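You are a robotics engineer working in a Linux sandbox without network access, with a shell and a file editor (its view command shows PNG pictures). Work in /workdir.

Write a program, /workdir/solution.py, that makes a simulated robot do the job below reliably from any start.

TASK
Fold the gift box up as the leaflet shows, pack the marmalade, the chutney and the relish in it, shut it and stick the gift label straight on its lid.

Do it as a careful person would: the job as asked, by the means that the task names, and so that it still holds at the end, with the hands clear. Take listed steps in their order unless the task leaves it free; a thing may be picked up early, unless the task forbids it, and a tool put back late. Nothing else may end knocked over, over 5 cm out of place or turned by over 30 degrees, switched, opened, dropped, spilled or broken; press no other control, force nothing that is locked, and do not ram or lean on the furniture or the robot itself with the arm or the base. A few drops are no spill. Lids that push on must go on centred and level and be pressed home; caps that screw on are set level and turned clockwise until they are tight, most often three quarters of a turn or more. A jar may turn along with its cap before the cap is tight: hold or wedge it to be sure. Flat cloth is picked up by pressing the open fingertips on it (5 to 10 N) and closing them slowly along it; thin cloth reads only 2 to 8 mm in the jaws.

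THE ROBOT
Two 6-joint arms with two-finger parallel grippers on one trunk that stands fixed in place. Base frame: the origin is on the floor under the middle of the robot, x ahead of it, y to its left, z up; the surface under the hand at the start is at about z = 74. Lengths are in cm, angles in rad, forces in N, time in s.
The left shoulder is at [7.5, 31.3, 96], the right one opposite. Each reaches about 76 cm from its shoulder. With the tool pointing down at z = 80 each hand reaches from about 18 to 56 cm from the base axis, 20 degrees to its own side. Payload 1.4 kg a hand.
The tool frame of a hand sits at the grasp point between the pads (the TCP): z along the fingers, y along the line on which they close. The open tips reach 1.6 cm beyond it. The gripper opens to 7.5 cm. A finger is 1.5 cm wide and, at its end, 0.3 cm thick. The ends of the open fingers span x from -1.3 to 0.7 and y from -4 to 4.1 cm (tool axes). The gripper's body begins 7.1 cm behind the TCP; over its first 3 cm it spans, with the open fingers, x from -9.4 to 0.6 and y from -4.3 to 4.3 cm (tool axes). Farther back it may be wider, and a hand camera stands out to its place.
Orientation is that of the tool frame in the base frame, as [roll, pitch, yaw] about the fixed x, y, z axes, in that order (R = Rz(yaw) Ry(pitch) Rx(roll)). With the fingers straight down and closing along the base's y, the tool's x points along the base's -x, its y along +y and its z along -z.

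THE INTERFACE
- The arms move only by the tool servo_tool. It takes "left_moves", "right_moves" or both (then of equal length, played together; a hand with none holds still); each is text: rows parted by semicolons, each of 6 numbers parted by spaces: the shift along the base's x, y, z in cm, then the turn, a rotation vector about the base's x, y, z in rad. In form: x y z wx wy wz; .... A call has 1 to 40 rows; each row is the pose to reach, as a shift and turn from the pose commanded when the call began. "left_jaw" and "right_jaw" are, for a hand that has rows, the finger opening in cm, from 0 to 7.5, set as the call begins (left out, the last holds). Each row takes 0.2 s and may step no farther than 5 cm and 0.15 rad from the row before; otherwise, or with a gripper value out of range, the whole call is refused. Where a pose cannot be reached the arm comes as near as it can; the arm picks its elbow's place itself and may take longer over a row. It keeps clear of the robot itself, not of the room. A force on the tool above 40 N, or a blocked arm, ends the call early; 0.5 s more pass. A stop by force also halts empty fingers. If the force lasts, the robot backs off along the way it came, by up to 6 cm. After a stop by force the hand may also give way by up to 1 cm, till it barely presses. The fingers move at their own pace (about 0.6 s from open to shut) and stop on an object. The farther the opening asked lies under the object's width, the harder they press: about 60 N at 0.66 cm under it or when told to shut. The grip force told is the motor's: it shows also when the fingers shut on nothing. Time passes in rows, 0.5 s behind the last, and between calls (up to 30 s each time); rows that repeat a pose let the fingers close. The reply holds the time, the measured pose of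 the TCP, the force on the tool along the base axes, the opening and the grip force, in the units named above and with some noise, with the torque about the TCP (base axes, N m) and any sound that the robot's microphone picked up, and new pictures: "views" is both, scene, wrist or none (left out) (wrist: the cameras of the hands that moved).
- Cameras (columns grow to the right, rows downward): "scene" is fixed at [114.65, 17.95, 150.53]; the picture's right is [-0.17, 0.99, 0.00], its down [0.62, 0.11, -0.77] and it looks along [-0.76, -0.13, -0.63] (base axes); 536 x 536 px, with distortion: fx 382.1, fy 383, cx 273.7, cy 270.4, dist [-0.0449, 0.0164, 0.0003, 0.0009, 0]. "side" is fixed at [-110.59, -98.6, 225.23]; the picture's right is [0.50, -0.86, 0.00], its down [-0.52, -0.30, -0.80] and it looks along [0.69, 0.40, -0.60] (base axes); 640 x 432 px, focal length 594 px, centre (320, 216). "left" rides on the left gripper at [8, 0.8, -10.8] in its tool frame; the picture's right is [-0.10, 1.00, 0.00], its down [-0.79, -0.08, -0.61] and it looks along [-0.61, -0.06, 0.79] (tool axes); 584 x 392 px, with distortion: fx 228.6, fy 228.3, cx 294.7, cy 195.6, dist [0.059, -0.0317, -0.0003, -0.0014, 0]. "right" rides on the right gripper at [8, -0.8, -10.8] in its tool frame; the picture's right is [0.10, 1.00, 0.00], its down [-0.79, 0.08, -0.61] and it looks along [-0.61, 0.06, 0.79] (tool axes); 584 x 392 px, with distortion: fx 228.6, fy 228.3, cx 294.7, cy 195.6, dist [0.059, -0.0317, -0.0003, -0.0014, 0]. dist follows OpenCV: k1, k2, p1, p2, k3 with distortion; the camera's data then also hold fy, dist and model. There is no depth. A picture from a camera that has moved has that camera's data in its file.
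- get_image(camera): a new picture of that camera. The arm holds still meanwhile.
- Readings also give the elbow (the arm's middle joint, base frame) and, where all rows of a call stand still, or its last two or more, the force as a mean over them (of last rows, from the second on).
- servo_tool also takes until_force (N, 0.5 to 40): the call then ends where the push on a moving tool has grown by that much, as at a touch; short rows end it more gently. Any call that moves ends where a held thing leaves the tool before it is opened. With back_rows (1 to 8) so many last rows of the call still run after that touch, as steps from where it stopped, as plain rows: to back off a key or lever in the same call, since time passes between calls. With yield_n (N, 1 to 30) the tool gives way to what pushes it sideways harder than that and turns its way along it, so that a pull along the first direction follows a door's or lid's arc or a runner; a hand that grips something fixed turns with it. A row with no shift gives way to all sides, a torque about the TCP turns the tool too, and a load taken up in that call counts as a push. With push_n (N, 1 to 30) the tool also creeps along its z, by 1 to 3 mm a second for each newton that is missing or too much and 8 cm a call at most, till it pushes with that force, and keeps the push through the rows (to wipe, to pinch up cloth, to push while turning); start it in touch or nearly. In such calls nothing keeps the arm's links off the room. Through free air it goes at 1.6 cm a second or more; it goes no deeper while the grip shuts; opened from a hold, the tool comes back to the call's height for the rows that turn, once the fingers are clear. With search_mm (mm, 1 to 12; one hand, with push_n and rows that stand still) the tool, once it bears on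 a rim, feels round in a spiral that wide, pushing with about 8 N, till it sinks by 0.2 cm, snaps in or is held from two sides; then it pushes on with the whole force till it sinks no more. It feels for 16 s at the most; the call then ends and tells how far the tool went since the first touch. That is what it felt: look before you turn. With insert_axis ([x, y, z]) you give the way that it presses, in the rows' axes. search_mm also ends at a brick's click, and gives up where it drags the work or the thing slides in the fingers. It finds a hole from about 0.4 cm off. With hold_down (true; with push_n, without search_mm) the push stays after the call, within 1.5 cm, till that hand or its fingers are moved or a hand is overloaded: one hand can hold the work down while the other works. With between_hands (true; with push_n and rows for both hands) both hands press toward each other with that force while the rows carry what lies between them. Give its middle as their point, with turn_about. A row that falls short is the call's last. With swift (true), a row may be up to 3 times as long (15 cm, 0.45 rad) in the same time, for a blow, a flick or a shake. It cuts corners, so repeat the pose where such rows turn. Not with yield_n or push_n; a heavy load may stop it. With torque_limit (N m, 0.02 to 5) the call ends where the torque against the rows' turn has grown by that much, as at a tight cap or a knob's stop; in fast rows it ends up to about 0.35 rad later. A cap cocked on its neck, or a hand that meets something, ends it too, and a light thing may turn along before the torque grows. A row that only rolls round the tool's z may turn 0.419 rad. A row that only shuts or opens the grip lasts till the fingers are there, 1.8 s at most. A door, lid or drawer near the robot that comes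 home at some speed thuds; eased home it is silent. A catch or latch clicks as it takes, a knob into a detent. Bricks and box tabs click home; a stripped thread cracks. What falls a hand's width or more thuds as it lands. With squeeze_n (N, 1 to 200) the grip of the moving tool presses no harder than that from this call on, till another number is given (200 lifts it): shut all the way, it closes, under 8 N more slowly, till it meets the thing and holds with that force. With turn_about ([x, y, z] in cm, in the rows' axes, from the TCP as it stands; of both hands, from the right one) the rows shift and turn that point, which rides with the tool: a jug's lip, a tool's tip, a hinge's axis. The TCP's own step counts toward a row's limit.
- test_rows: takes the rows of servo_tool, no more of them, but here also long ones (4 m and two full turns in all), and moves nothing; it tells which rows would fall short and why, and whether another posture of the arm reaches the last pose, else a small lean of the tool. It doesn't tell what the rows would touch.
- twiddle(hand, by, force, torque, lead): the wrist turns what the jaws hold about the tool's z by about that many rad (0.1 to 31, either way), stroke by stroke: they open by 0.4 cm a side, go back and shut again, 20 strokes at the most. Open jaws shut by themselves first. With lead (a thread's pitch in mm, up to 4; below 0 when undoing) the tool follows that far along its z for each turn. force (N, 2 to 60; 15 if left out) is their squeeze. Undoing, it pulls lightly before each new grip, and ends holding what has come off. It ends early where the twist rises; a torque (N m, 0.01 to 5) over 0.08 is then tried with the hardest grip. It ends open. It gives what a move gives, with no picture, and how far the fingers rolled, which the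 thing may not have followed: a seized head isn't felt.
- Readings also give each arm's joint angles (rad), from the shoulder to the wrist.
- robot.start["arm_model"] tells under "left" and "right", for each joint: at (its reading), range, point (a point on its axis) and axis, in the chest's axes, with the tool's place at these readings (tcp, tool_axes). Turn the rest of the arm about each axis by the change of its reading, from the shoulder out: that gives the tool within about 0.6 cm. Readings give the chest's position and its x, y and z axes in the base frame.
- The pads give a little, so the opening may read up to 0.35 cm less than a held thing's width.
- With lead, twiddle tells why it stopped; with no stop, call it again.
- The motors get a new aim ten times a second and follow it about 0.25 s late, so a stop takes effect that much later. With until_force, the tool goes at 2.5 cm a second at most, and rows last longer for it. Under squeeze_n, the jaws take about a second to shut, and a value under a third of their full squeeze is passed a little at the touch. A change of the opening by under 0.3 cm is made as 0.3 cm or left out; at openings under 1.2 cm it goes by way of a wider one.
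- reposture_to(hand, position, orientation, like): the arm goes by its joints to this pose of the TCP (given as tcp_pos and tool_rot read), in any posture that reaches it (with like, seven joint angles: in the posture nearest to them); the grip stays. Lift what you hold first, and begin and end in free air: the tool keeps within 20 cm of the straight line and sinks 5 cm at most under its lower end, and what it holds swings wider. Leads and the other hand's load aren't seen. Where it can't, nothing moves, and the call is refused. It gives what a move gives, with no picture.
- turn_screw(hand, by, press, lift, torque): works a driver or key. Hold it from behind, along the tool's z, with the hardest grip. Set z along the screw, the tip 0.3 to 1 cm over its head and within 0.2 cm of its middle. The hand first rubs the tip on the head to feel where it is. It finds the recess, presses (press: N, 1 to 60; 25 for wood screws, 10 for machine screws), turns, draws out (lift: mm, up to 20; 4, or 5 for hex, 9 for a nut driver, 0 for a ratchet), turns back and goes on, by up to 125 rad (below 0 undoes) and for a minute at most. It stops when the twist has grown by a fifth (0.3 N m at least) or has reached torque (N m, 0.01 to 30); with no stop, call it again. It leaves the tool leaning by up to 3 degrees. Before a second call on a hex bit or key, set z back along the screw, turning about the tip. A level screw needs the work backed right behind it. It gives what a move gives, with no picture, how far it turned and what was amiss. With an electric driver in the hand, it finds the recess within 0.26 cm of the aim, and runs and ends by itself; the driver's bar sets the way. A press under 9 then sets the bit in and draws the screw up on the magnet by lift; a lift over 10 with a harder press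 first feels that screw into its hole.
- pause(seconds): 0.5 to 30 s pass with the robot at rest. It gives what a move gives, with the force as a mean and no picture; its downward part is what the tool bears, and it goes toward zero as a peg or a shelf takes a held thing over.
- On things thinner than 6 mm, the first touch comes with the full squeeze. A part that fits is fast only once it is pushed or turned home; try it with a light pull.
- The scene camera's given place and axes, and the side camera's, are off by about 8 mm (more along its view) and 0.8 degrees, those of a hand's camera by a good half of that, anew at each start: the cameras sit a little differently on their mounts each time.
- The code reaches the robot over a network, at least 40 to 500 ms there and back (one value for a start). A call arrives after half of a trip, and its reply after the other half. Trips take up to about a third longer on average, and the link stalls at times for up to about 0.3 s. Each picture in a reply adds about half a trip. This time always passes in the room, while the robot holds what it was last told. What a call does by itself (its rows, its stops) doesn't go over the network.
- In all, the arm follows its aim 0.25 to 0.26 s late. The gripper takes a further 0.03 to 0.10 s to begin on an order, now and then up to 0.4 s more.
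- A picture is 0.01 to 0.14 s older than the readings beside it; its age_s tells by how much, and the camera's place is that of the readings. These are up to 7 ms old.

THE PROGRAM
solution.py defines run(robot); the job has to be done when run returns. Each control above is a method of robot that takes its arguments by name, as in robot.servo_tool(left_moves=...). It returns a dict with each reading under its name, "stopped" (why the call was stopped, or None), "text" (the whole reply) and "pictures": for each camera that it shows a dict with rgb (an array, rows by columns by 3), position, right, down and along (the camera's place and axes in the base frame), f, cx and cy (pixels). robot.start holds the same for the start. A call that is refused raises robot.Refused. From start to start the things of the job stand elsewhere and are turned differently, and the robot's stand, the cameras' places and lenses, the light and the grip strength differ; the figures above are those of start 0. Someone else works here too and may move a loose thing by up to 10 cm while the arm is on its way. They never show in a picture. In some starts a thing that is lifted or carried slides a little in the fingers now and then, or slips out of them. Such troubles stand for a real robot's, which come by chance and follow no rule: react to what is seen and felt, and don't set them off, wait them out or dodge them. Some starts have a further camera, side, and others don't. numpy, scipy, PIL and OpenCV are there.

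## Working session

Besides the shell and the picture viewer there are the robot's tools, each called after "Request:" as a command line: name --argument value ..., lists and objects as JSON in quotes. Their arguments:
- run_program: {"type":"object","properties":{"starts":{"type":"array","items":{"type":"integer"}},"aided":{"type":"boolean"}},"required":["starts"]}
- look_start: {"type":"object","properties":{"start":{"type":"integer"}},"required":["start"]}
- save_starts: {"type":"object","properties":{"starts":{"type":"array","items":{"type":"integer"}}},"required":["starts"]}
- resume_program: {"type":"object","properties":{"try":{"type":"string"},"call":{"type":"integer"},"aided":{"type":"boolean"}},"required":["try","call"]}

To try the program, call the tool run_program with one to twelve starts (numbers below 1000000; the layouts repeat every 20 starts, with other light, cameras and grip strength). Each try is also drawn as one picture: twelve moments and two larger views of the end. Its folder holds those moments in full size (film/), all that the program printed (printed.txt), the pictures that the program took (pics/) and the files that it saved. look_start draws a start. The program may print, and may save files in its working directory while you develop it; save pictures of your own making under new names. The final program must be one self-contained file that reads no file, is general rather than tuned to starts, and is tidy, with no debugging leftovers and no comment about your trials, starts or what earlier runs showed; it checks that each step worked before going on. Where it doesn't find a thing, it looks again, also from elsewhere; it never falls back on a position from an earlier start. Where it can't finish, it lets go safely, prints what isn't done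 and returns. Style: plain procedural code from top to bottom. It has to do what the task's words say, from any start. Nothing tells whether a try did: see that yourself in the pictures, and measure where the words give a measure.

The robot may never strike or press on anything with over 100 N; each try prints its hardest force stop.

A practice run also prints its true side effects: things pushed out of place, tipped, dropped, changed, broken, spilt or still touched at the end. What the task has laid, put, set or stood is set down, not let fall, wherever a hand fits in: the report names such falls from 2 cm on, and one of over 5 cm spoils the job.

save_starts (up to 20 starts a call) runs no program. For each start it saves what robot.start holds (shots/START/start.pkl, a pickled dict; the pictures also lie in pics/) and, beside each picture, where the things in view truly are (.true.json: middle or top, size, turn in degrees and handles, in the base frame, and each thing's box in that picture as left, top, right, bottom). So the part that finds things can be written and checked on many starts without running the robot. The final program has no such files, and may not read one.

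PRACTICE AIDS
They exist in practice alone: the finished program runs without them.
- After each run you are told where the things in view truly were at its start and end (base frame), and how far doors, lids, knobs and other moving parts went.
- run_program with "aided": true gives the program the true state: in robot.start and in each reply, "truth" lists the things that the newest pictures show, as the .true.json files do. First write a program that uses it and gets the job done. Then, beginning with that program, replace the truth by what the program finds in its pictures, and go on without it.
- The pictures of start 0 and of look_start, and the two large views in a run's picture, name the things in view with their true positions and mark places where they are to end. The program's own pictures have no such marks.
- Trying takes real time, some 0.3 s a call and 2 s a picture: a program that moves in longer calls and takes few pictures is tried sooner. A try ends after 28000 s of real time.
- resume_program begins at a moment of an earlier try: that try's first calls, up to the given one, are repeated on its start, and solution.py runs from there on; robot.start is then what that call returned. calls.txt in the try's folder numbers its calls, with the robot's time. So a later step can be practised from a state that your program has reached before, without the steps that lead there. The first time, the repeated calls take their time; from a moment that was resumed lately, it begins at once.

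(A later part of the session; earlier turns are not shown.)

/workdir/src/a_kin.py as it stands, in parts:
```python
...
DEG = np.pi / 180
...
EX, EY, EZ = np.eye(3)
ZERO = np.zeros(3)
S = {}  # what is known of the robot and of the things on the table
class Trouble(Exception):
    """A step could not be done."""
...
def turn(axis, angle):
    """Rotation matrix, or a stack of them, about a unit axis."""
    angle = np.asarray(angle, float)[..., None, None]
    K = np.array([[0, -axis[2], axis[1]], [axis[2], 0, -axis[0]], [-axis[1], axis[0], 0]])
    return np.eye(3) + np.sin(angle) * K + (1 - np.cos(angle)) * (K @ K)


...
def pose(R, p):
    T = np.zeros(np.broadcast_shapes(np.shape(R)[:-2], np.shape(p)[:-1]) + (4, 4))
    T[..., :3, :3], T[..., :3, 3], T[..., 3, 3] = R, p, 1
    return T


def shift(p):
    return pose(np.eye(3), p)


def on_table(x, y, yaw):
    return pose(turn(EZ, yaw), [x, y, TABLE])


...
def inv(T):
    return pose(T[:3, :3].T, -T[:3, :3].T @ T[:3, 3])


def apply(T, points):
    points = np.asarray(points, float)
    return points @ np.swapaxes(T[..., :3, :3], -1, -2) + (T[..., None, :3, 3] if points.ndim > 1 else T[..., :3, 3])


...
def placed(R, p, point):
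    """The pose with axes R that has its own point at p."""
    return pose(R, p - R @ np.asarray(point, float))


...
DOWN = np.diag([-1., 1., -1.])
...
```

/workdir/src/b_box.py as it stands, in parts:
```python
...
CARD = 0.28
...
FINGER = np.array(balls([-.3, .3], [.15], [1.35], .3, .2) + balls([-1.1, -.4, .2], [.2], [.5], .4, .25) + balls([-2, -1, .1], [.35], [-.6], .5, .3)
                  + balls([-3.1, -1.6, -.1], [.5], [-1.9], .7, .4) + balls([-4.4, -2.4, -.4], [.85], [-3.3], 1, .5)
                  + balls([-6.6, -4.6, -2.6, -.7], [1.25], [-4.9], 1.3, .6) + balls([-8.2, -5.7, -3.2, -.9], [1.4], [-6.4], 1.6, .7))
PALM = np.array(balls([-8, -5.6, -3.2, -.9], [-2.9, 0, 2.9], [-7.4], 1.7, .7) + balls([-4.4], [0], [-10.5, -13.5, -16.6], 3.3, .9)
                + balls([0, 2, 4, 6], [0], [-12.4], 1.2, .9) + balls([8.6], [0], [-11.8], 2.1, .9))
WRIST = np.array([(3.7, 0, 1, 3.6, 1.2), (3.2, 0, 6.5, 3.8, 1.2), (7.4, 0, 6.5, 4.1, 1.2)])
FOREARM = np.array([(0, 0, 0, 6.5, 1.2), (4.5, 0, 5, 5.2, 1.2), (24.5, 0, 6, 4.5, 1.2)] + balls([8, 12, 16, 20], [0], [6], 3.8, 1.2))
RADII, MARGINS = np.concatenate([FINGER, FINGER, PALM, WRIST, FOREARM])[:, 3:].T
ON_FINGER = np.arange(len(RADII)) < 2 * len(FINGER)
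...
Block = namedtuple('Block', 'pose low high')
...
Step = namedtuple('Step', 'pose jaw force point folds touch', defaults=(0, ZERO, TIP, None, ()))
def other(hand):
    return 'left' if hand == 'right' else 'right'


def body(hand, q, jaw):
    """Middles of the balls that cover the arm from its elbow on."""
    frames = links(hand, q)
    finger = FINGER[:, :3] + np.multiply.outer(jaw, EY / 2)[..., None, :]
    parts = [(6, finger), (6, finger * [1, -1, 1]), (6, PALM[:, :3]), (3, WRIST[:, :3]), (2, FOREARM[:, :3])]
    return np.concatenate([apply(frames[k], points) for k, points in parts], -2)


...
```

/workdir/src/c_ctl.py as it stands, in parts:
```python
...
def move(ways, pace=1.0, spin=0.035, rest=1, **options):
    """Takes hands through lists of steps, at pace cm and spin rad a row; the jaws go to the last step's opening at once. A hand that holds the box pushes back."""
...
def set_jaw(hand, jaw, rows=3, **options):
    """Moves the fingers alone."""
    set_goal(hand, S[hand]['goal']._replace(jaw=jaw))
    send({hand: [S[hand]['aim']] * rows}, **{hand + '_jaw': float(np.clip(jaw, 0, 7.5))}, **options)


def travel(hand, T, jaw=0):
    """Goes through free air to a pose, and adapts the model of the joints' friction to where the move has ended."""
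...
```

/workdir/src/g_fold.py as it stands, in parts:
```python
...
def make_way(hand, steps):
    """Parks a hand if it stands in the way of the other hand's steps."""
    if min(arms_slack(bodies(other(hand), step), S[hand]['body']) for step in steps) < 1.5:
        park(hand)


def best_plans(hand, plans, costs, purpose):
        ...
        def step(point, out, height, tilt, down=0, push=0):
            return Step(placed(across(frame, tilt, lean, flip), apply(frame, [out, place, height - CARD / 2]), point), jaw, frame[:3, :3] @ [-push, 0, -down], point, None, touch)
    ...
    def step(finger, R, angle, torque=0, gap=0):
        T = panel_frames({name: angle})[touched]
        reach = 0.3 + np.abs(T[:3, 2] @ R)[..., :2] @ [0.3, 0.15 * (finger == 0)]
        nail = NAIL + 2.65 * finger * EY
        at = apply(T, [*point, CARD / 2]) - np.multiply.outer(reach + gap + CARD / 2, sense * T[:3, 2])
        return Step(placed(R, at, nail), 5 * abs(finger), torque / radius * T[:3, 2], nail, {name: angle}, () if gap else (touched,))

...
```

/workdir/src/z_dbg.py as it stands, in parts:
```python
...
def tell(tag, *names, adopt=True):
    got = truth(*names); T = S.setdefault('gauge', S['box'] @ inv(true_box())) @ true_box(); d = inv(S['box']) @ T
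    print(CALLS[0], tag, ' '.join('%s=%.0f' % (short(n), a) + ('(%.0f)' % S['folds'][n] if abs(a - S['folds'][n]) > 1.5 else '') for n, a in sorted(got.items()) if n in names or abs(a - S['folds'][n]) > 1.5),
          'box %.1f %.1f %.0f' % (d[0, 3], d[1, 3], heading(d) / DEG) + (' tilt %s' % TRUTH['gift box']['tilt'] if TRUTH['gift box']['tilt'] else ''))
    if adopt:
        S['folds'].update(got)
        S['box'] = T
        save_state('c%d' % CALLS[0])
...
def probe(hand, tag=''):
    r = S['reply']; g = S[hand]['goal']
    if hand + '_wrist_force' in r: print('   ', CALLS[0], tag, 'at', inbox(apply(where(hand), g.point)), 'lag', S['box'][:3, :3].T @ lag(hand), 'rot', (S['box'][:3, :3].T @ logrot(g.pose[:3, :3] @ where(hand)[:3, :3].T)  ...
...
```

```bash
cd /workdir && python3 - <<'EOF'
p='/workdir/src/b_box.py'; s=open(p).read()
s=s.replace("""RADII, MARGINS = np.concatenate([FINGER, FINGER, PALM, WRIST, FOREARM])[:, 3:].T""","""LOAD = np.array([(-4.4, 0, -12, 3.1, 1)])  # while the hand is empty, this ball lies within it
RADII, MARGINS = np.concatenate([FINGER, FINGER, PALM, LOAD, WRIST, FOREARM])[:, 3:].T""")
s=s.replace("(6, PALM[:, :3]), (3, WRIST","(6, PALM[:, :3]), (6, [S[hand].get('load', LOAD[0, :3])]), (3, WRIST")
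open(p,'w').write(s)
EOF
cat > src/h_pack.py <<'EOF'
# ---------------------------------------------------------------- packing

JAR_RADIUS, JAR_HEIGHT, JAR_TOP = 2.2, 4.2, 78.8
JARS = ('marmalade', 'chutney', 'relish')


def jar_block(place):
    return Block(shift(place), [-2, -2, -JAR_HEIGHT], [2, 2, 0])


def jar_plans(top, lean, wide, rise):
    """Ways to reach down over a jar, one for each turn of the hand about it."""
    axes = [turn(EZ, yaw * DEG) @ turn(EY, -lean * DEG) @ DOWN for yaw in range(-180, 180, 10)]
    return [[Step(placed(R, top + height * EZ, [-0.2, 0, 0.5]), jaw) for height, jaw in [(rise, wide), (0.5, wide), (-1.5, wide)]] for R in axes]


def pack_jar(hand, name, spot):
    """Takes a jar and stands it on a spot of the box's floor."""
    block = S['blocks'].pop(name)
    seat = apply(S['box'], [*spot, CARD + JAR_HEIGHT])
    options = []
    for lean in (0, 15, 25, 35, 45):
        try:
            (take, a), (put, b) = (best_plans(hand, jar_plans(*part), 0, 'pack the ' + name)[0] for part in [(block.pose[:3, 3], lean, 7.5, 4), (seat, lean, 5.2, 7)])
            options.append((a + b + 0.003 * lean, take, put))
        except Trouble:
            pass
    S['blocks'][name] = block
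    if not options:
        raise Trouble('the %s hand has no room to pack the %s' % (hand, name))
    _, take, put = min(options, key=lambda option: option[0])
    make_way(other(hand), take + put)
    travel(hand, take[0].pose, 7.5)
    del S['blocks'][name]
    move({hand: take[1:]})
    set_jaw(hand, 0, 1, squeeze_n=200); probe(hand, 'jar')
    S[hand].update(laden=True, load=ZERO)
    move({hand: [Step(shift(6 * EZ) @ take[-1].pose)]}, rest=0)
    travel(hand, put[0].pose)
    move({hand: [step._replace(jaw=0) for step in put[1:]] + [Step(put[-1].pose, 0, -2.5 * EZ)]}, pace=0.7); probe(hand, 'put')
    S[hand].update(laden=False, load=LOAD[0, :3])
    move({hand: [Step(put[-1].pose)]}, rest=0)
    set_jaw(hand, 5.2, 1)
    move({hand: put[1::-1]}, rest=0)
    S['blocks'][name] = jar_block(seat)


EOF
cat > dev/f1.py <<'EOF'
def job():
    print(list(S['blocks']))
    for k in list(S['blocks']):
        if k not in ('tray', 'feeder', 'leaflet'): del S['blocks'][k]
    print(S['blocks']['tray'][1:], S['blocks']['feeder'][1:])
    S['blocks']['tray'] = S['blocks']['tray']._replace(high=[*S['blocks']['tray'].high[:2], 75.3 - S['blocks']['tray'].pose[2, 3]])
    for n, p in zip(JARS, [(43.5, 27.5), (39.0, 34.4), (34.5, 41.2)]): S['blocks'][n] = jar_block(apply(S['gauge'], [*p, JAR_TOP]))
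    g = S['left']['goal']; target = on_table(38, 2, 0)
    move({'left': [g._replace(force=-EZ), g._replace(pose=target @ inv(S['box']) @ g.pose, force=-EZ)]}); S['box'] = target
    set_jaw('left', 4, 1, squeeze_n=200); move({'left': [Step(shift(5 * EZ) @ S['left']['goal'].pose, 4)]}); tell('moved')
    for n, y in zip(JARS, (-5.1, 0, 5.1)):
        pack_jar('left', n, (0.5, y)); tell('packed')
EOF
./go dev/f1.py 088_start9/c331 off | grep -v '^    step\|tight' | cut -c1-90
```

```text
['tray', 'jars', 'feeder', 'leaflet']
([-5.5, -13, 0], [5.5, 13, 1.3]) ([-8.3, -6, 0], [6, 6, 7.6])
  pack the marmalade l 0.65 (6.0 24.5 4.2 z+0+0-9 x-9+2+0) (6.0 24.5 4.2 z+0+0-9 x-9+2+0) 
  pack the marmalade l -1.22 (0.6 -4.9 3.9 z+0+0-9 x+4+8+0) (0.6 -4.9 3.9 z+0+0-9 x+4+8+0)
  pack the marmalade l 0.55 (6.2 24.4 4.2 z+1-2-9 x-3+8-2) (6.2 24.4 4.2 z+1-2-9 x-3+8-2) 
  pack the marmalade l -0.32 (0.5 -5.2 3.9 z+0-2-9 x-0+9-2) (0.5 -5.2 3.9 z+0-2-9 x-0+9-2)
  pack the marmalade l 0.52 (6.3 24.2 4.2 z+1-4-8 x-3+8-4) (6.3 24.2 4.2 z+1-4-8 x-3+8-4) 
  pack the marmalade l -0.11 (0.5 -5.4 3.9 z+1-4-8 x-1+8-4) (0.5 -5.4 3.9 z+1-4-8 x-1+8-4)
  pack the marmalade l 0.52 (6.4 24.1 4.3 z+2-5-7 x-3+7-5) (6.4 24.1 4.3 z+2-5-7 x-3+7-5) 
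  pack the marmalade l -0.11 (0.8 -5.5 4.0 z+3-4-7 x-5+6-5) (0.8 -5.5 4.0 z+3-4-7 x-5+6-5)
  pack the marmalade l 0.55 (6.2 23.9 4.4 z+0-6-6 x-0+6-6) (6.2 23.9 4.4 z+0-6-6 x-0+6-6) 
  pack the marmalade l -0.51 (1.1 -5.3 4.1 z+6-2-6 x-6+2-6) (1.1 -5.3 4.1 z+6-2-6 x-6+2-6)
  pack the chutney l 0.65 (1.8 31.7 4.2 z+0+0-9 x-5+8+0) (1.8 31.7 4.2 z+0+0-9 x-5+8+0) (1
  pack the chutney l -0.13 (0.5 0.2 3.9 z+0+0-9 x+2+9+0) (0.5 0.2 3.9 z+0+0-9 x+2+9+0) (0.
  pack the chutney l 0.55 (1.9 31.4 4.2 z+1-2-9 x-4+8-2) (1.9 31.4 4.2 z+1-2-9 x-4+8-2) (1
  pack the chutney l -0.32 (0.5 -0.1 3.9 z+0-2-9 x-0+9-2) (0.5 -0.1 3.9 z+0-2-9 x-0+9-2) (
  pack the chutney l 0.52 (2.0 31.3 4.2 z+2-3-8 x-4+7-4) (2.0 31.3 4.2 z+2-3-8 x-4+7-4) (2
  pack the chutney l -0.11 (0.5 -0.3 3.9 z+1-4-8 x-1+8-4) (0.5 -0.3 3.9 z+1-4-8 x-1+8-4) (
  pack the chutney l 0.52 (2.2 31.2 4.3 z+3-4-7 x-5+6-5) (2.2 31.2 4.3 z+3-4-7 x-5+6-5) (2
  pack the chutney l 0.05 (0.6 -0.5 4.0 z+1-5-7 x-1+7-5) (0.6 -0.5 4.0 z+1-5-7 x-1+7-5) (0
  pack the chutney l 0.55 (2.4 31.1 4.4 z+5-4-6 x-5+4-6) (2.4 31.1 4.4 z+5-4-6 x-5+4-6) (2
  pack the chutney l -0.09 (0.6 -0.6 4.1 z+1-6-6 x-1+6-6) (0.6 -0.6 4.1 z+1-6-6 x-1+6-6) (
  pack the relish l 0.65 (-2.6 38.3 4.2 z+0+0-9 x-8-4+0) (-2.6 38.3 4.2 z+0+0-9 x-8-4+0) (
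  pack the relish l -0.13 (0.5 5.3 3.9 z+0+0-9 x+2+9+0) (0.5 5.3 3.9 z+0+0-9 x+2+9+0) (0.5
  pack the relish l 0.55 (-2.4 38.4 4.2 z+2-0-9 x-9+2-2) (-2.4 38.4 4.2 z+2-0-9 x-9+2-2) (
  pack the relish l -0.32 (0.5 5.0 3.9 z+0-2-9 x-0+9-2) (0.5 5.0 3.9 z+0-2-9 x-0+9-2) (0.5
  pack the relish l 0.52 (-2.3 38.2 4.2 z+2-3-8 x-5+6-4) (-2.3 38.2 4.2 z+2-3-8 x-5+6-4) (
  pack the relish l -0.11 (0.5 4.8 3.9 z+1-4-8 x-1+8-4) (0.5 4.8 3.9 z+1-4-8 x-1+8-4) (0.5
  pack the relish l 0.52 (-2.1 38.8 4.3 z+3+4-7 x-5-6-5) (-2.1 38.8 4.3 z+3+4-7 x-5-6-5) (
  pack the relish l -0.56 (0.5 4.6 4.0 z+0-5-7 x-0+7-5) (0.5 4.6 4.0 z+0-5-7 x-0+7-5) (0.5
  pack the relish l 0.55 (-2.0 38.9 4.4 z+4+5-6 x-4-5-6) (-2.0 38.9 4.4 z+4+5-6 x-4-5-6) (
  pack the relish l -0.97 (0.9 5.6 4.1 z+4+5-6 x-4-5-6) (0.9 5.6 4.1 z+4+5-6 x-4-5-6) (0.9
```

```bash
cd /workdir && cat go && cat dev/f1.py && cat dev/h.py && wc -l src/*.py
```

```text
#!/bin/bash
# ./go dev/fX.py 040_start9/c68 [off]
cd /workdir; (cat src/[a-y]_*.py src/z_dbg.py dev/h.py $1; echo "FROM = '$2'"; echo "def run(robot): resume(robot, job)") > solution.py; python3 -c "import solution"
if [ -n "$3" ]; then python3 -c "
import solution as s
s.offline('$2'); s.save_state=lambda n:0
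try: s.job()
except s.Trouble as e: print('TROUBLE',e)"; fi
def job():
    print(list(S['blocks']))
    for k in list(S['blocks']):
        if k not in ('tray', 'feeder', 'leaflet'): del S['blocks'][k]
    print(S['blocks']['tray'][1:], S['blocks']['feeder'][1:])
    S['blocks']['tray'] = S['blocks']['tray']._replace(high=[*S['blocks']['tray'].high[:2], 75.3 - S['blocks']['tray'].pose[2, 3]])
    for n, p in zip(JARS, [(43.5, 27.5), (39.0, 34.4), (34.5, 41.2)]): S['blocks'][n] = jar_block(apply(S['gauge'], [*p, JAR_TOP]))
    g = S['left']['goal']; target = on_table(38, 2, 0)
    move({'left': [g._replace(force=-EZ), g._replace(pose=target @ inv(S['box']) @ g.pose, force=-EZ)]}); S['box'] = target
    set_jaw('left', 4, 1, squeeze_n=200); move({'left': [Step(shift(5 * EZ) @ S['left']['goal'].pose, 4)]}); tell('moved')
    for n, y in zip(JARS, (-5.1, 0, 5.1)):
        pack_jar('left', n, (0.5, y)); tell('packed')
def start_fold(hand, name, places, least=9):
    for k in range(3):
        if S['folds'][name] + ('inner' in name) * S['folds'][name.replace('inner', 'top')] >= least: return
        pinch_up(hand, name, places); tell('pinched', name)
FLAP = lambda s: [(x, s * y) for x in (-4, -2, 0, 2, 4) for y in (18, 20, 22)]
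BASE = [(x, y) for x in (-3, -1.5, 0, 1.5, 3) for y in (-8, -6, -4, 4, 6, 8)]
CARRY = [dict(back=a, tuck=b) for a, b in [(20,70),(50,45),(80,20),(110,-10),(135,-40),(153,-60),(130,-35),(105,-15),(85,0)]]
def show(h, tag=''):
    probe(h, tag)
    if 'Fake' not in str(S['robot']): print('      ', {short(k): round(v) for k, v in truth(h + ' outer', h + ' top', h + ' inner').items() if k.split()[-1] in ('outer', 'top', 'inner', 'ear') and k.startswith(h)}, TRUTH['gift box']['tilt'])
  145 src/a_kin.py
  232 src/b_box.py
  166 src/c_ctl.py
   48 src/d_cam.py
  383 src/g_fold.py
   47 src/h_pack.py
   98 src/z_dbg.py
 1119 total
```

```bash
cd /workdir && cat src/a_kin.py src/b_box.py
```

```text
"""Folds the gift box, packs the three jars, shuts the lid and sticks the label on it."""
import re
from collections import namedtuple
from functools import partial
from itertools import groupby

import cv2
import numpy as np
from scipy.optimize import least_squares
from scipy.spatial.transform import Rotation

DEG = np.pi / 180
TABLE = 74.0
SIDE = {'left': 1, 'right': -1}
EX, EY, EZ = np.eye(3)
ZERO = np.zeros(3)
S = {}  # what is known of the robot and of the things on the table


class Trouble(Exception):
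    """A step could not be done."""


# ---------------------------------------------------------------- poses

def unit(v):
    return np.asarray(v, float) / np.linalg.norm(v, axis=-1, keepdims=True)


def wrap(angle):
    return (angle + np.pi) % (2 * np.pi) - np.pi


def turn(axis, angle):
    """Rotation matrix, or a stack of them, about a unit axis."""
    angle = np.asarray(angle, float)[..., None, None]
    K = np.array([[0, -axis[2], axis[1]], [axis[2], 0, -axis[0]], [-axis[1], axis[0], 0]])
    return np.eye(3) + np.sin(angle) * K + (1 - np.cos(angle)) * (K @ K)


def rotvec(v):
    return cv2.Rodrigues(np.asarray(v, float))[0]


def logrot(R):
    return Rotation.from_matrix(R).as_rotvec()


def pose(R, p):
    T = np.zeros(np.broadcast_shapes(np.shape(R)[:-2], np.shape(p)[:-1]) + (4, 4))
    T[..., :3, :3], T[..., :3, 3], T[..., 3, 3] = R, p, 1
    return T


def shift(p):
    return pose(np.eye(3), p)


def on_table(x, y, yaw):
    return pose(turn(EZ, yaw), [x, y, TABLE])


def heading(T):
    return np.arctan2(T[1, 0], T[0, 0])


def inv(T):
    return pose(T[:3, :3].T, -T[:3, :3].T @ T[:3, 3])


def apply(T, points):
    points = np.asarray(points, float)
    return points @ np.swapaxes(T[..., :3, :3], -1, -2) + (T[..., None, :3, 3] if points.ndim > 1 else T[..., :3, 3])


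def nudge(T, x):
    return T @ pose(rotvec(x[3:]), x[:3])


def placed(R, p, point):
    """The pose with axes R that has its own point at p."""
    return pose(R, p - R @ np.asarray(point, float))


# ---------------------------------------------------------------- the arms' kinematics

DOWN = np.diag([-1., 1., -1.])
TIP = np.array([0, 0, 1.6])
Q_LOW = np.array([-2.583, -1.536, 0.035, -1.536, 0.035, -2.059])
Q_HIGH = np.array([3.019, 2.059, 3.054, 1.536, 3.107, 2.059])
AXES = {hand: [-s * EZ, EY, EY, EY, s * EZ, -s * EX] for hand, s in SIDE.items()}
MASSES = [(1, 1.24, [0, 0, 13.2]), (2, 0.85, [12.2, 0, 5.4]), (3, 0.46, [5.8, 0, 3]), (4, 0.35, [3.5, 0, 0]), (5, 0.75, [9, 0, 0])]
STIFFNESS = np.array([8000., 8000, 8000, 1000, 1000, 1000])  # N cm per rad


def links(hand, q):
    """Frames of the six joints and of the tool."""
    places = [[6, 30 * SIDE[hand], 96], [2, 0, 0], [0, 0, 26.4], [24.5, 0, 6], [7.4, 0, 0], [0, 0, 0]]
    frames = [np.eye(4)]
    for j, zero in enumerate([0, 0, np.pi / 2, 0, np.pi / 2, 0]):
        frames.append(frames[-1] @ pose(turn(AXES[hand][j], q[..., j] - zero), places[j]))
    return frames[1:] + [frames[-1] @ pose(turn(EY, np.pi / 2), [16.63, 0, -4.4])]


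def fk(hand, q):
    return links(hand, q)[-1]


def ik(hand, T):
    """Joint angles for tool poses, and the least margin to a limit (below 0: out of reach)."""
    s = SIDE[hand]
    x, y, z = np.moveaxis(apply(T, [-4.4, 0, -16.63]) - [6, 30 * s, 96], -1, 0)
    yaw = np.arctan2(y, x)
    R = turn(EZ, -yaw) @ T[..., :3, :3] @ turn(EY, -np.pi / 2)
    pitch = wrap(np.arctan2(-R[..., 2, 0], R[..., 0, 0]) - np.pi / 2) + np.pi / 2
    aside = np.arcsin(np.clip(R[..., 1, 0], -1, 1))
    R = turn(EZ, -aside) @ turn(EY, -pitch) @ R
    roll = np.arctan2(R[..., 2, 1], R[..., 1, 1])
    out, up = np.hypot(x, y) - 2 - 7.4 * np.cos(pitch), z + 7.4 * np.sin(pitch)
    upper, fore, span = 26.4, np.hypot(24.5, 6), np.hypot(out, up)
    bend = np.arccos(np.clip((span ** 2 - upper ** 2 - fore ** 2) / (2 * upper * fore), -1, 1))
    shoulder = np.arctan2(out, up) - np.arctan2(fore * np.sin(bend), upper + fore * np.cos(bend))
    elbow = bend + np.arctan2(6, 24.5)
    q = np.stack([-s * yaw, shoulder, elbow, pitch - shoulder - elbow + np.pi / 2, np.pi / 2 + s * aside, -s * roll], -1)
    return q, np.minimum(np.minimum(q - Q_LOW, Q_HIGH - q).min(-1), (upper + fore - span) / 10)


def give(hand, q, force, point):
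    """How far the joints give when a point of the tool pushes with a force."""
    frames = links(hand, q)
    at = (frames[6][..., :3, :3] @ np.asarray(point)[..., None])[..., 0] + frames[6][..., :3, 3]
    torques = [(np.cross(at - T[..., :3, 3], force) * (T[..., :3, :3] @ axis)).sum(-1) for T, axis in zip(frames, AXES[hand])]
    return np.stack(torques, -1) / STIFFNESS


def gravity(hand, q):
    """Torques of the arm's own weight, in N m."""
    frames, torques = links(hand, q), np.zeros(6)
    for k, mass, middle in MASSES:
        for j in range(1, k + 1):
            axis, arm = frames[j][:3, :3] @ AXES[hand][j], apply(frames[k], middle) - frames[j][:3, 3]
            torques[j] += 0.0981 * mass * (arm[0] * axis[1] - arm[1] * axis[0])
    return torques


# ---------------------------------------------------------------- the blank
# The box's frame: x from the front wall to the back wall, y to the left, z up from the table.

CARD = 0.28
Panel = namedtuple('Panel', 'parent hinge out corners')  # as it lies flat: a point of its crease, the way from there, its outline


def whole(half):
    return half + [(x, -y) for x, y in half[::-1] if y]


def cut_blank():
    panels = {'base': (None, (0, 0), EX, whole([(-5.65, 9.82), (5.65, 9.82)])),
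              'front': ('base', (-5.65, 0), -EX, whole([(-12.1, 9.49), (-5.65, 9.49)])),
              'back': ('base', (5.65, 0), EX, whole([(5.65, 9.49), (12.13, 9.49)])),
              'lid': ('back', (12.13, 0), EX, whole([(12.13, 8.72), (23.13, 8.72)])),
              'tuck': ('lid', (23.13, 0), EX, whole([(23.13, 8.25), (26.9, 8.25), (27.9, 7.98), (28.63, 7.25), (28.9, 6.25)]))}
    ear = [(6.1, 9.49), (6.1, 14.25), (6.5, 14.67), (10.27, 14.67), (11.78, 12.1), (11.9, 9.49)]
    wing = [(12.4, 8.72), (12.85, 10.45), (13.9, 11.93), (15.4, 13.15), (17.1, 14.25), (20.42, 14.25), (22.4, 8.72)]
    for side, s in SIDE.items():
        for name, parent, x, corners in [('front ear', 'front', -5.65, [(-x, y) for x, y in ear[::-1]]), ('back ear', 'back', 5.65, ear), ('wing', 'lid', 12.13, wing),
                                         ('outer', 'base', 0, [(-5.77, 9.82), (-5.77, 16.33), (5.77, 16.33), (5.77, 9.82)]),
                                         ('top', side + ' outer', 0, [(-5.39, 16.33), (-5.39, 17), (5.39, 17), (5.39, 16.33)]),
                                         ('inner', side + ' top', 0, [(-5.39, 17), (-5.09, 23.2), (5.09, 23.2), (5.39, 17)])]:
            panels[side + ' ' + name] = (parent, (x, s * corners[0][1]), s * EY, [(x, s * y) for x, y in corners[::s]])
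    return {name: Panel(parent, np.r_[hinge, CARD / 2], out, np.array(corners)) for name, (parent, hinge, out, corners) in panels.items()}


PANELS = cut_blank()


def panel_frames(changes=None):
    """For each panel, the pose that takes it from the flat blank to where it is; changes may give other folds (degrees) and another 'box' pose."""
    folds = {**S['folds'], 'box': S['box'], **(changes or {})}
    frames = {None: folds['box']}
    for name, panel in PANELS.items():
        frames[name] = frames[panel.parent] @ placed(turn([panel.out[1], -panel.out[0], 0], folds[name] * DEG), panel.hinge, panel.hinge)
    del frames[None]
    return frames


def crease(name, changes=None):
    """Frame on a panel's crease: x along the unfolded panel, y along the crease, z to the side that it folds to."""
    panel = PANELS[name]
    return panel_frames(changes)[panel.parent] @ pose(np.array([panel.out, np.cross(EZ, panel.out), EZ]).T, panel.hinge)


def lying(least=0.97):
    """The panels that are about level."""
    return tuple(name for name, frame in panel_frames().items() if abs(frame[2, 2]) > least)


def folded(degrees):
    return turn(-EY, np.asarray(degrees) * DEG)


def edge_normals(corners):
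    along = unit(np.roll(corners, -1, 0) - corners)
    return np.c_[-along[:, 1], along[:, 0]]


def outside(corners, points):
    """About how far points lie outside a convex, clockwise outline."""
    normals = edge_normals(corners)
    return (points[..., :2] @ normals.T - (corners * normals).sum(1)).max(-1)


def panel_length(name):
    return ((PANELS[name].corners - PANELS[name].hinge[:2]) @ PANELS[name].out[:2]).max()


def rest_after(name, degrees):
    """Where a panel springs back to from an angle."""
    return max(S['folds'][name], 0.58 * (degrees - 14)) if degrees >= 0 else min(S['folds'][name], 0.58 * (degrees + 14))


def resistance(name, degrees, farthest=None):
    """The torque, in N cm, with which a crease resists being held at an angle, also on the way back from a farther one; it softens as it takes a set."""
    panel, rest = PANELS[name], rest_after(name, farthest or degrees)
    return np.ptp(panel.corners @ panel.out[1::-1]) * (np.interp(abs(rest), [0, 27], [0.073, 0.0125]) * (degrees - rest) + 0.08 * np.sign(degrees - (farthest or rest)))


def note_fold(name, degrees):
    S['folds'][name] = rest_after(name, degrees)


# ---------------------------------------------------------------- room to move

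def balls(xs, ys, zs, radius, margin):
    return [(x, y, z, radius, margin) for x in xs for y in ys for z in zs]


FINGER = np.array(balls([-.3, .3], [.15], [1.35], .3, .2) + balls([-1.1, -.4, .2], [.2], [.5], .4, .25) + balls([-2, -1, .1], [.35], [-.6], .5, .3)
                  + balls([-3.1, -1.6, -.1], [.5], [-1.9], .7, .4) + balls([-4.4, -2.4, -.4], [.85], [-3.3], 1, .5)
                  + balls([-6.6, -4.6, -2.6, -.7], [1.25], [-4.9], 1.3, .6) + balls([-8.2, -5.7, -3.2, -.9], [1.4], [-6.4], 1.6, .7))
PALM = np.array(balls([-8, -5.6, -3.2, -.9], [-2.9, 0, 2.9], [-7.4], 1.7, .7) + balls([-4.4], [0], [-10.5, -13.5, -16.6], 3.3, .9)
                + balls([0, 2, 4, 6], [0], [-12.4], 1.2, .9) + balls([8.6], [0], [-11.8], 2.1, .9))
WRIST = np.array([(3.7, 0, 1, 3.6, 1.2), (3.2, 0, 6.5, 3.8, 1.2), (7.4, 0, 6.5, 4.1, 1.2)])
FOREARM = np.array([(0, 0, 0, 6.5, 1.2), (4.5, 0, 5, 5.2, 1.2), (24.5, 0, 6, 4.5, 1.2)] + balls([8, 12, 16, 20], [0], [6], 3.8, 1.2))
LOAD = np.array([(-4.4, 0, -12, 3.1, 1)])  # while the hand is empty, this ball lies within it
RADII, MARGINS = np.concatenate([FINGER, FINGER, PALM, LOAD, WRIST, FOREARM])[:, 3:].T
ON_FINGER = np.arange(len(RADII)) < 2 * len(FINGER)
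ON_CAMERA = 2 * len(FINGER) + len(PALM) - 1
BULKY = (RADII > 0.9) | (RADII < 0.35)
Block = namedtuple('Block', 'pose low high')
TRUNK = [Block(np.eye(4), [-8, -43, 80], [17, 43, 86]), Block(np.eye(4), [-5, -5, 80], [5, 5, 200])]

# A tool pose, the jaws' opening, the push and the tool's point that gives it, the folds that differ there and the panels that the fingers may touch.
Step = namedtuple('Step', 'pose jaw force point folds touch', defaults=(0, ZERO, TIP, None, ()))


def other(hand):
    return 'left' if hand == 'right' else 'right'


def body(hand, q, jaw):
    """Middles of the balls that cover the arm from its elbow on."""
    frames = links(hand, q)
    finger = FINGER[:, :3] + np.multiply.outer(jaw, EY / 2)[..., None, :]
    parts = [(6, finger), (6, finger * [1, -1, 1]), (6, PALM[:, :3]), (6, [S[hand].get('load', LOAD[0, :3])]), (3, WRIST[:, :3]), (2, FOREARM[:, :3])]
    return np.concatenate([apply(frames[k], points) for k, points in parts], -2)


def block_distance(block, points):
    points = apply(inv(block.pose), points)
    beyond = np.maximum(block.low - points, points - block.high)
    return np.linalg.norm(np.maximum(beyond, 0), axis=-1) + np.minimum(beyond.max(-1), 0)


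def panel_distance(name, frame, points):
    points = apply(inv(frame), points)
    return np.hypot(np.maximum(outside(PANELS[name].corners, points), 0), points[..., 2] - CARD / 2) - CARD / 2


def arms_gap(middles, others):
    a, b = middles[..., BULKY, :], others[BULKY]
    squares = (a ** 2).sum(-1)[..., None] + (b ** 2).sum(-1) - 2 * a @ b.T
    return (np.sqrt(np.abs(squares)) - RADII[BULKY, None] - RADII[BULKY]).min((-1, -2))


def bodies(hand, step):
    """The arm's balls as they truly are and as they are commanded, and the least margin to a joint's limit."""
    q, margin = ik(hand, step.pose)
    middles = aimed = body(hand, q, step.jaw)
    if np.any(step.force):
        q = q + give(hand, q, step.force, step.point)
        aimed = body(hand, q, step.jaw)
    q = q - S[hand]['offset']
    return middles, aimed, np.minimum(margin, np.minimum(q - Q_LOW, Q_HIGH - q).min(-1))


def arms_slack(these, those):
    return np.minimum(arms_gap(these[0], those[0]) - 1.5, arms_gap(these[1], those[1]) - 2.5)


def slack(hand, step, alone=False):
    """Room to spare, in cm, for a step or a stack of like steps; below 0 the arm is too near to something or to a limit."""
    middles, aimed, margin = bodies(hand, step)
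    gaps = middles[..., 2] - TABLE + np.where(ON_FINGER, 0.6, 0)
    for block in S['blocks'].values():
        gaps = np.minimum(gaps, block_distance(block, middles))
    for name, frame in panel_frames(step.folds).items():
        gaps = np.minimum(gaps, panel_distance(name, frame, middles) + (name in step.touch) * ON_FINGER * 9)
    own = np.linalg.norm(aimed[..., ON_CAMERA, None, :] - aimed[..., -len(FOREARM):, :], axis=-1) - RADII[ON_CAMERA] - FOREARM[:, 3]
    return np.min([(gaps - RADII - MARGINS).min(-1), 20 * (margin - 0.05), own.min(-1) - 0.5]
                  + [(block_distance(block, points) - RADII).min(-1) - 0.8 for block in TRUNK for points in (middles, aimed)]
                  + ([] if alone else [arms_slack((middles, aimed), S[other(hand)]['body'])]), 0)


def slack_of_reachable(hand, step, wanted=True, alone=False):
    spare = np.full(len(step.pose), -9.0)
    able = wanted & (ik(hand, step.pose)[1] > 0.04)
    if able.any():
        parts = [np.asarray(part)[able] if np.ndim(part) > plain else part for part, plain in zip(step, (2, 0, 1, 1))]
        spare[able] = slack(hand, Step(*parts, *step[4:]), alone)
    return spare


def tightness(spare):
    return np.exp(-2 * np.maximum(spare, -8))


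def rate(hand, plans):
    """The room that each of several plans with like steps has at each step, the other arm left aside."""
    spare = [np.zeros(len(plans))]
    for steps in zip(*plans):
        stack = Step(*(np.array(part) for part in list(zip(*steps))[:4]), *steps[0][4:])
        spare.append(slack_of_reachable(hand, stack, spare[-1] > -2, True))
    return np.array(spare[1:])


def joint_distance(a, b):
    return np.linalg.norm((a - b) * [40, 40, 35, 25, 20, 10], axis=-1)


def joint_line(a, b, spacing):
    return np.linspace(a, b, int(joint_distance(a, b) / spacing) + 2)[1:]


def find_way(hand, start, goal, jaw):
    """Joint angles to pass through on a free way: two random trees are grown till they meet, and the corners are cut."""
    def spare(q):
        return slack(hand, Step(fk(hand, q), jaw))
    ends = [(q, spare(q) - 0.15) for q in (start, goal)]

    def free(a, b):
        q = joint_line(a, b, 1.0)
        return (spare(q) >= np.min([np.minimum(room + 0.06 * joint_distance(q, end), 1.0) for end, room in ends], 0)).all()
    if free(start, goal):
        return [goal]
    chance = np.random.default_rng(0)
    trees = [[[start]], [[goal]]]
    for count in range(3000):
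        tree, far_tree = trees[count % 2], trees[1 - count % 2]
        branch = tree[chance.integers(len(tree))]
        size = chance.choice([2, 5, 10])
        T = fk(hand, branch[-1])
        q, margin = ik(hand, pose(rotvec(chance.normal(0, 0.03 * size, 3)) @ T[:3, :3], T[:3, 3] + size * (chance.normal(0, 0.7, 3) + 0.6 * EZ)))
        if margin < 0.1 or not free(branch[-1], q):
            continue
        tree.append(branch + [q])
        for far in sorted(far_tree, key=lambda far: joint_distance(far[-1], q))[:3]:
            if free(q, far[-1]):
                way = (tree[-1] + far[::-1])[::-1 if count % 2 else 1]
                short, at = [], 0
                while at < len(way) - 1:
                    at = next(k for k in range(len(way) - 1, at, -1) if k == at + 1 or free(way[at], way[k]))
                    short.append(way[at])
                return short
    raise Trouble('the %s hand finds no free way' % hand)
```

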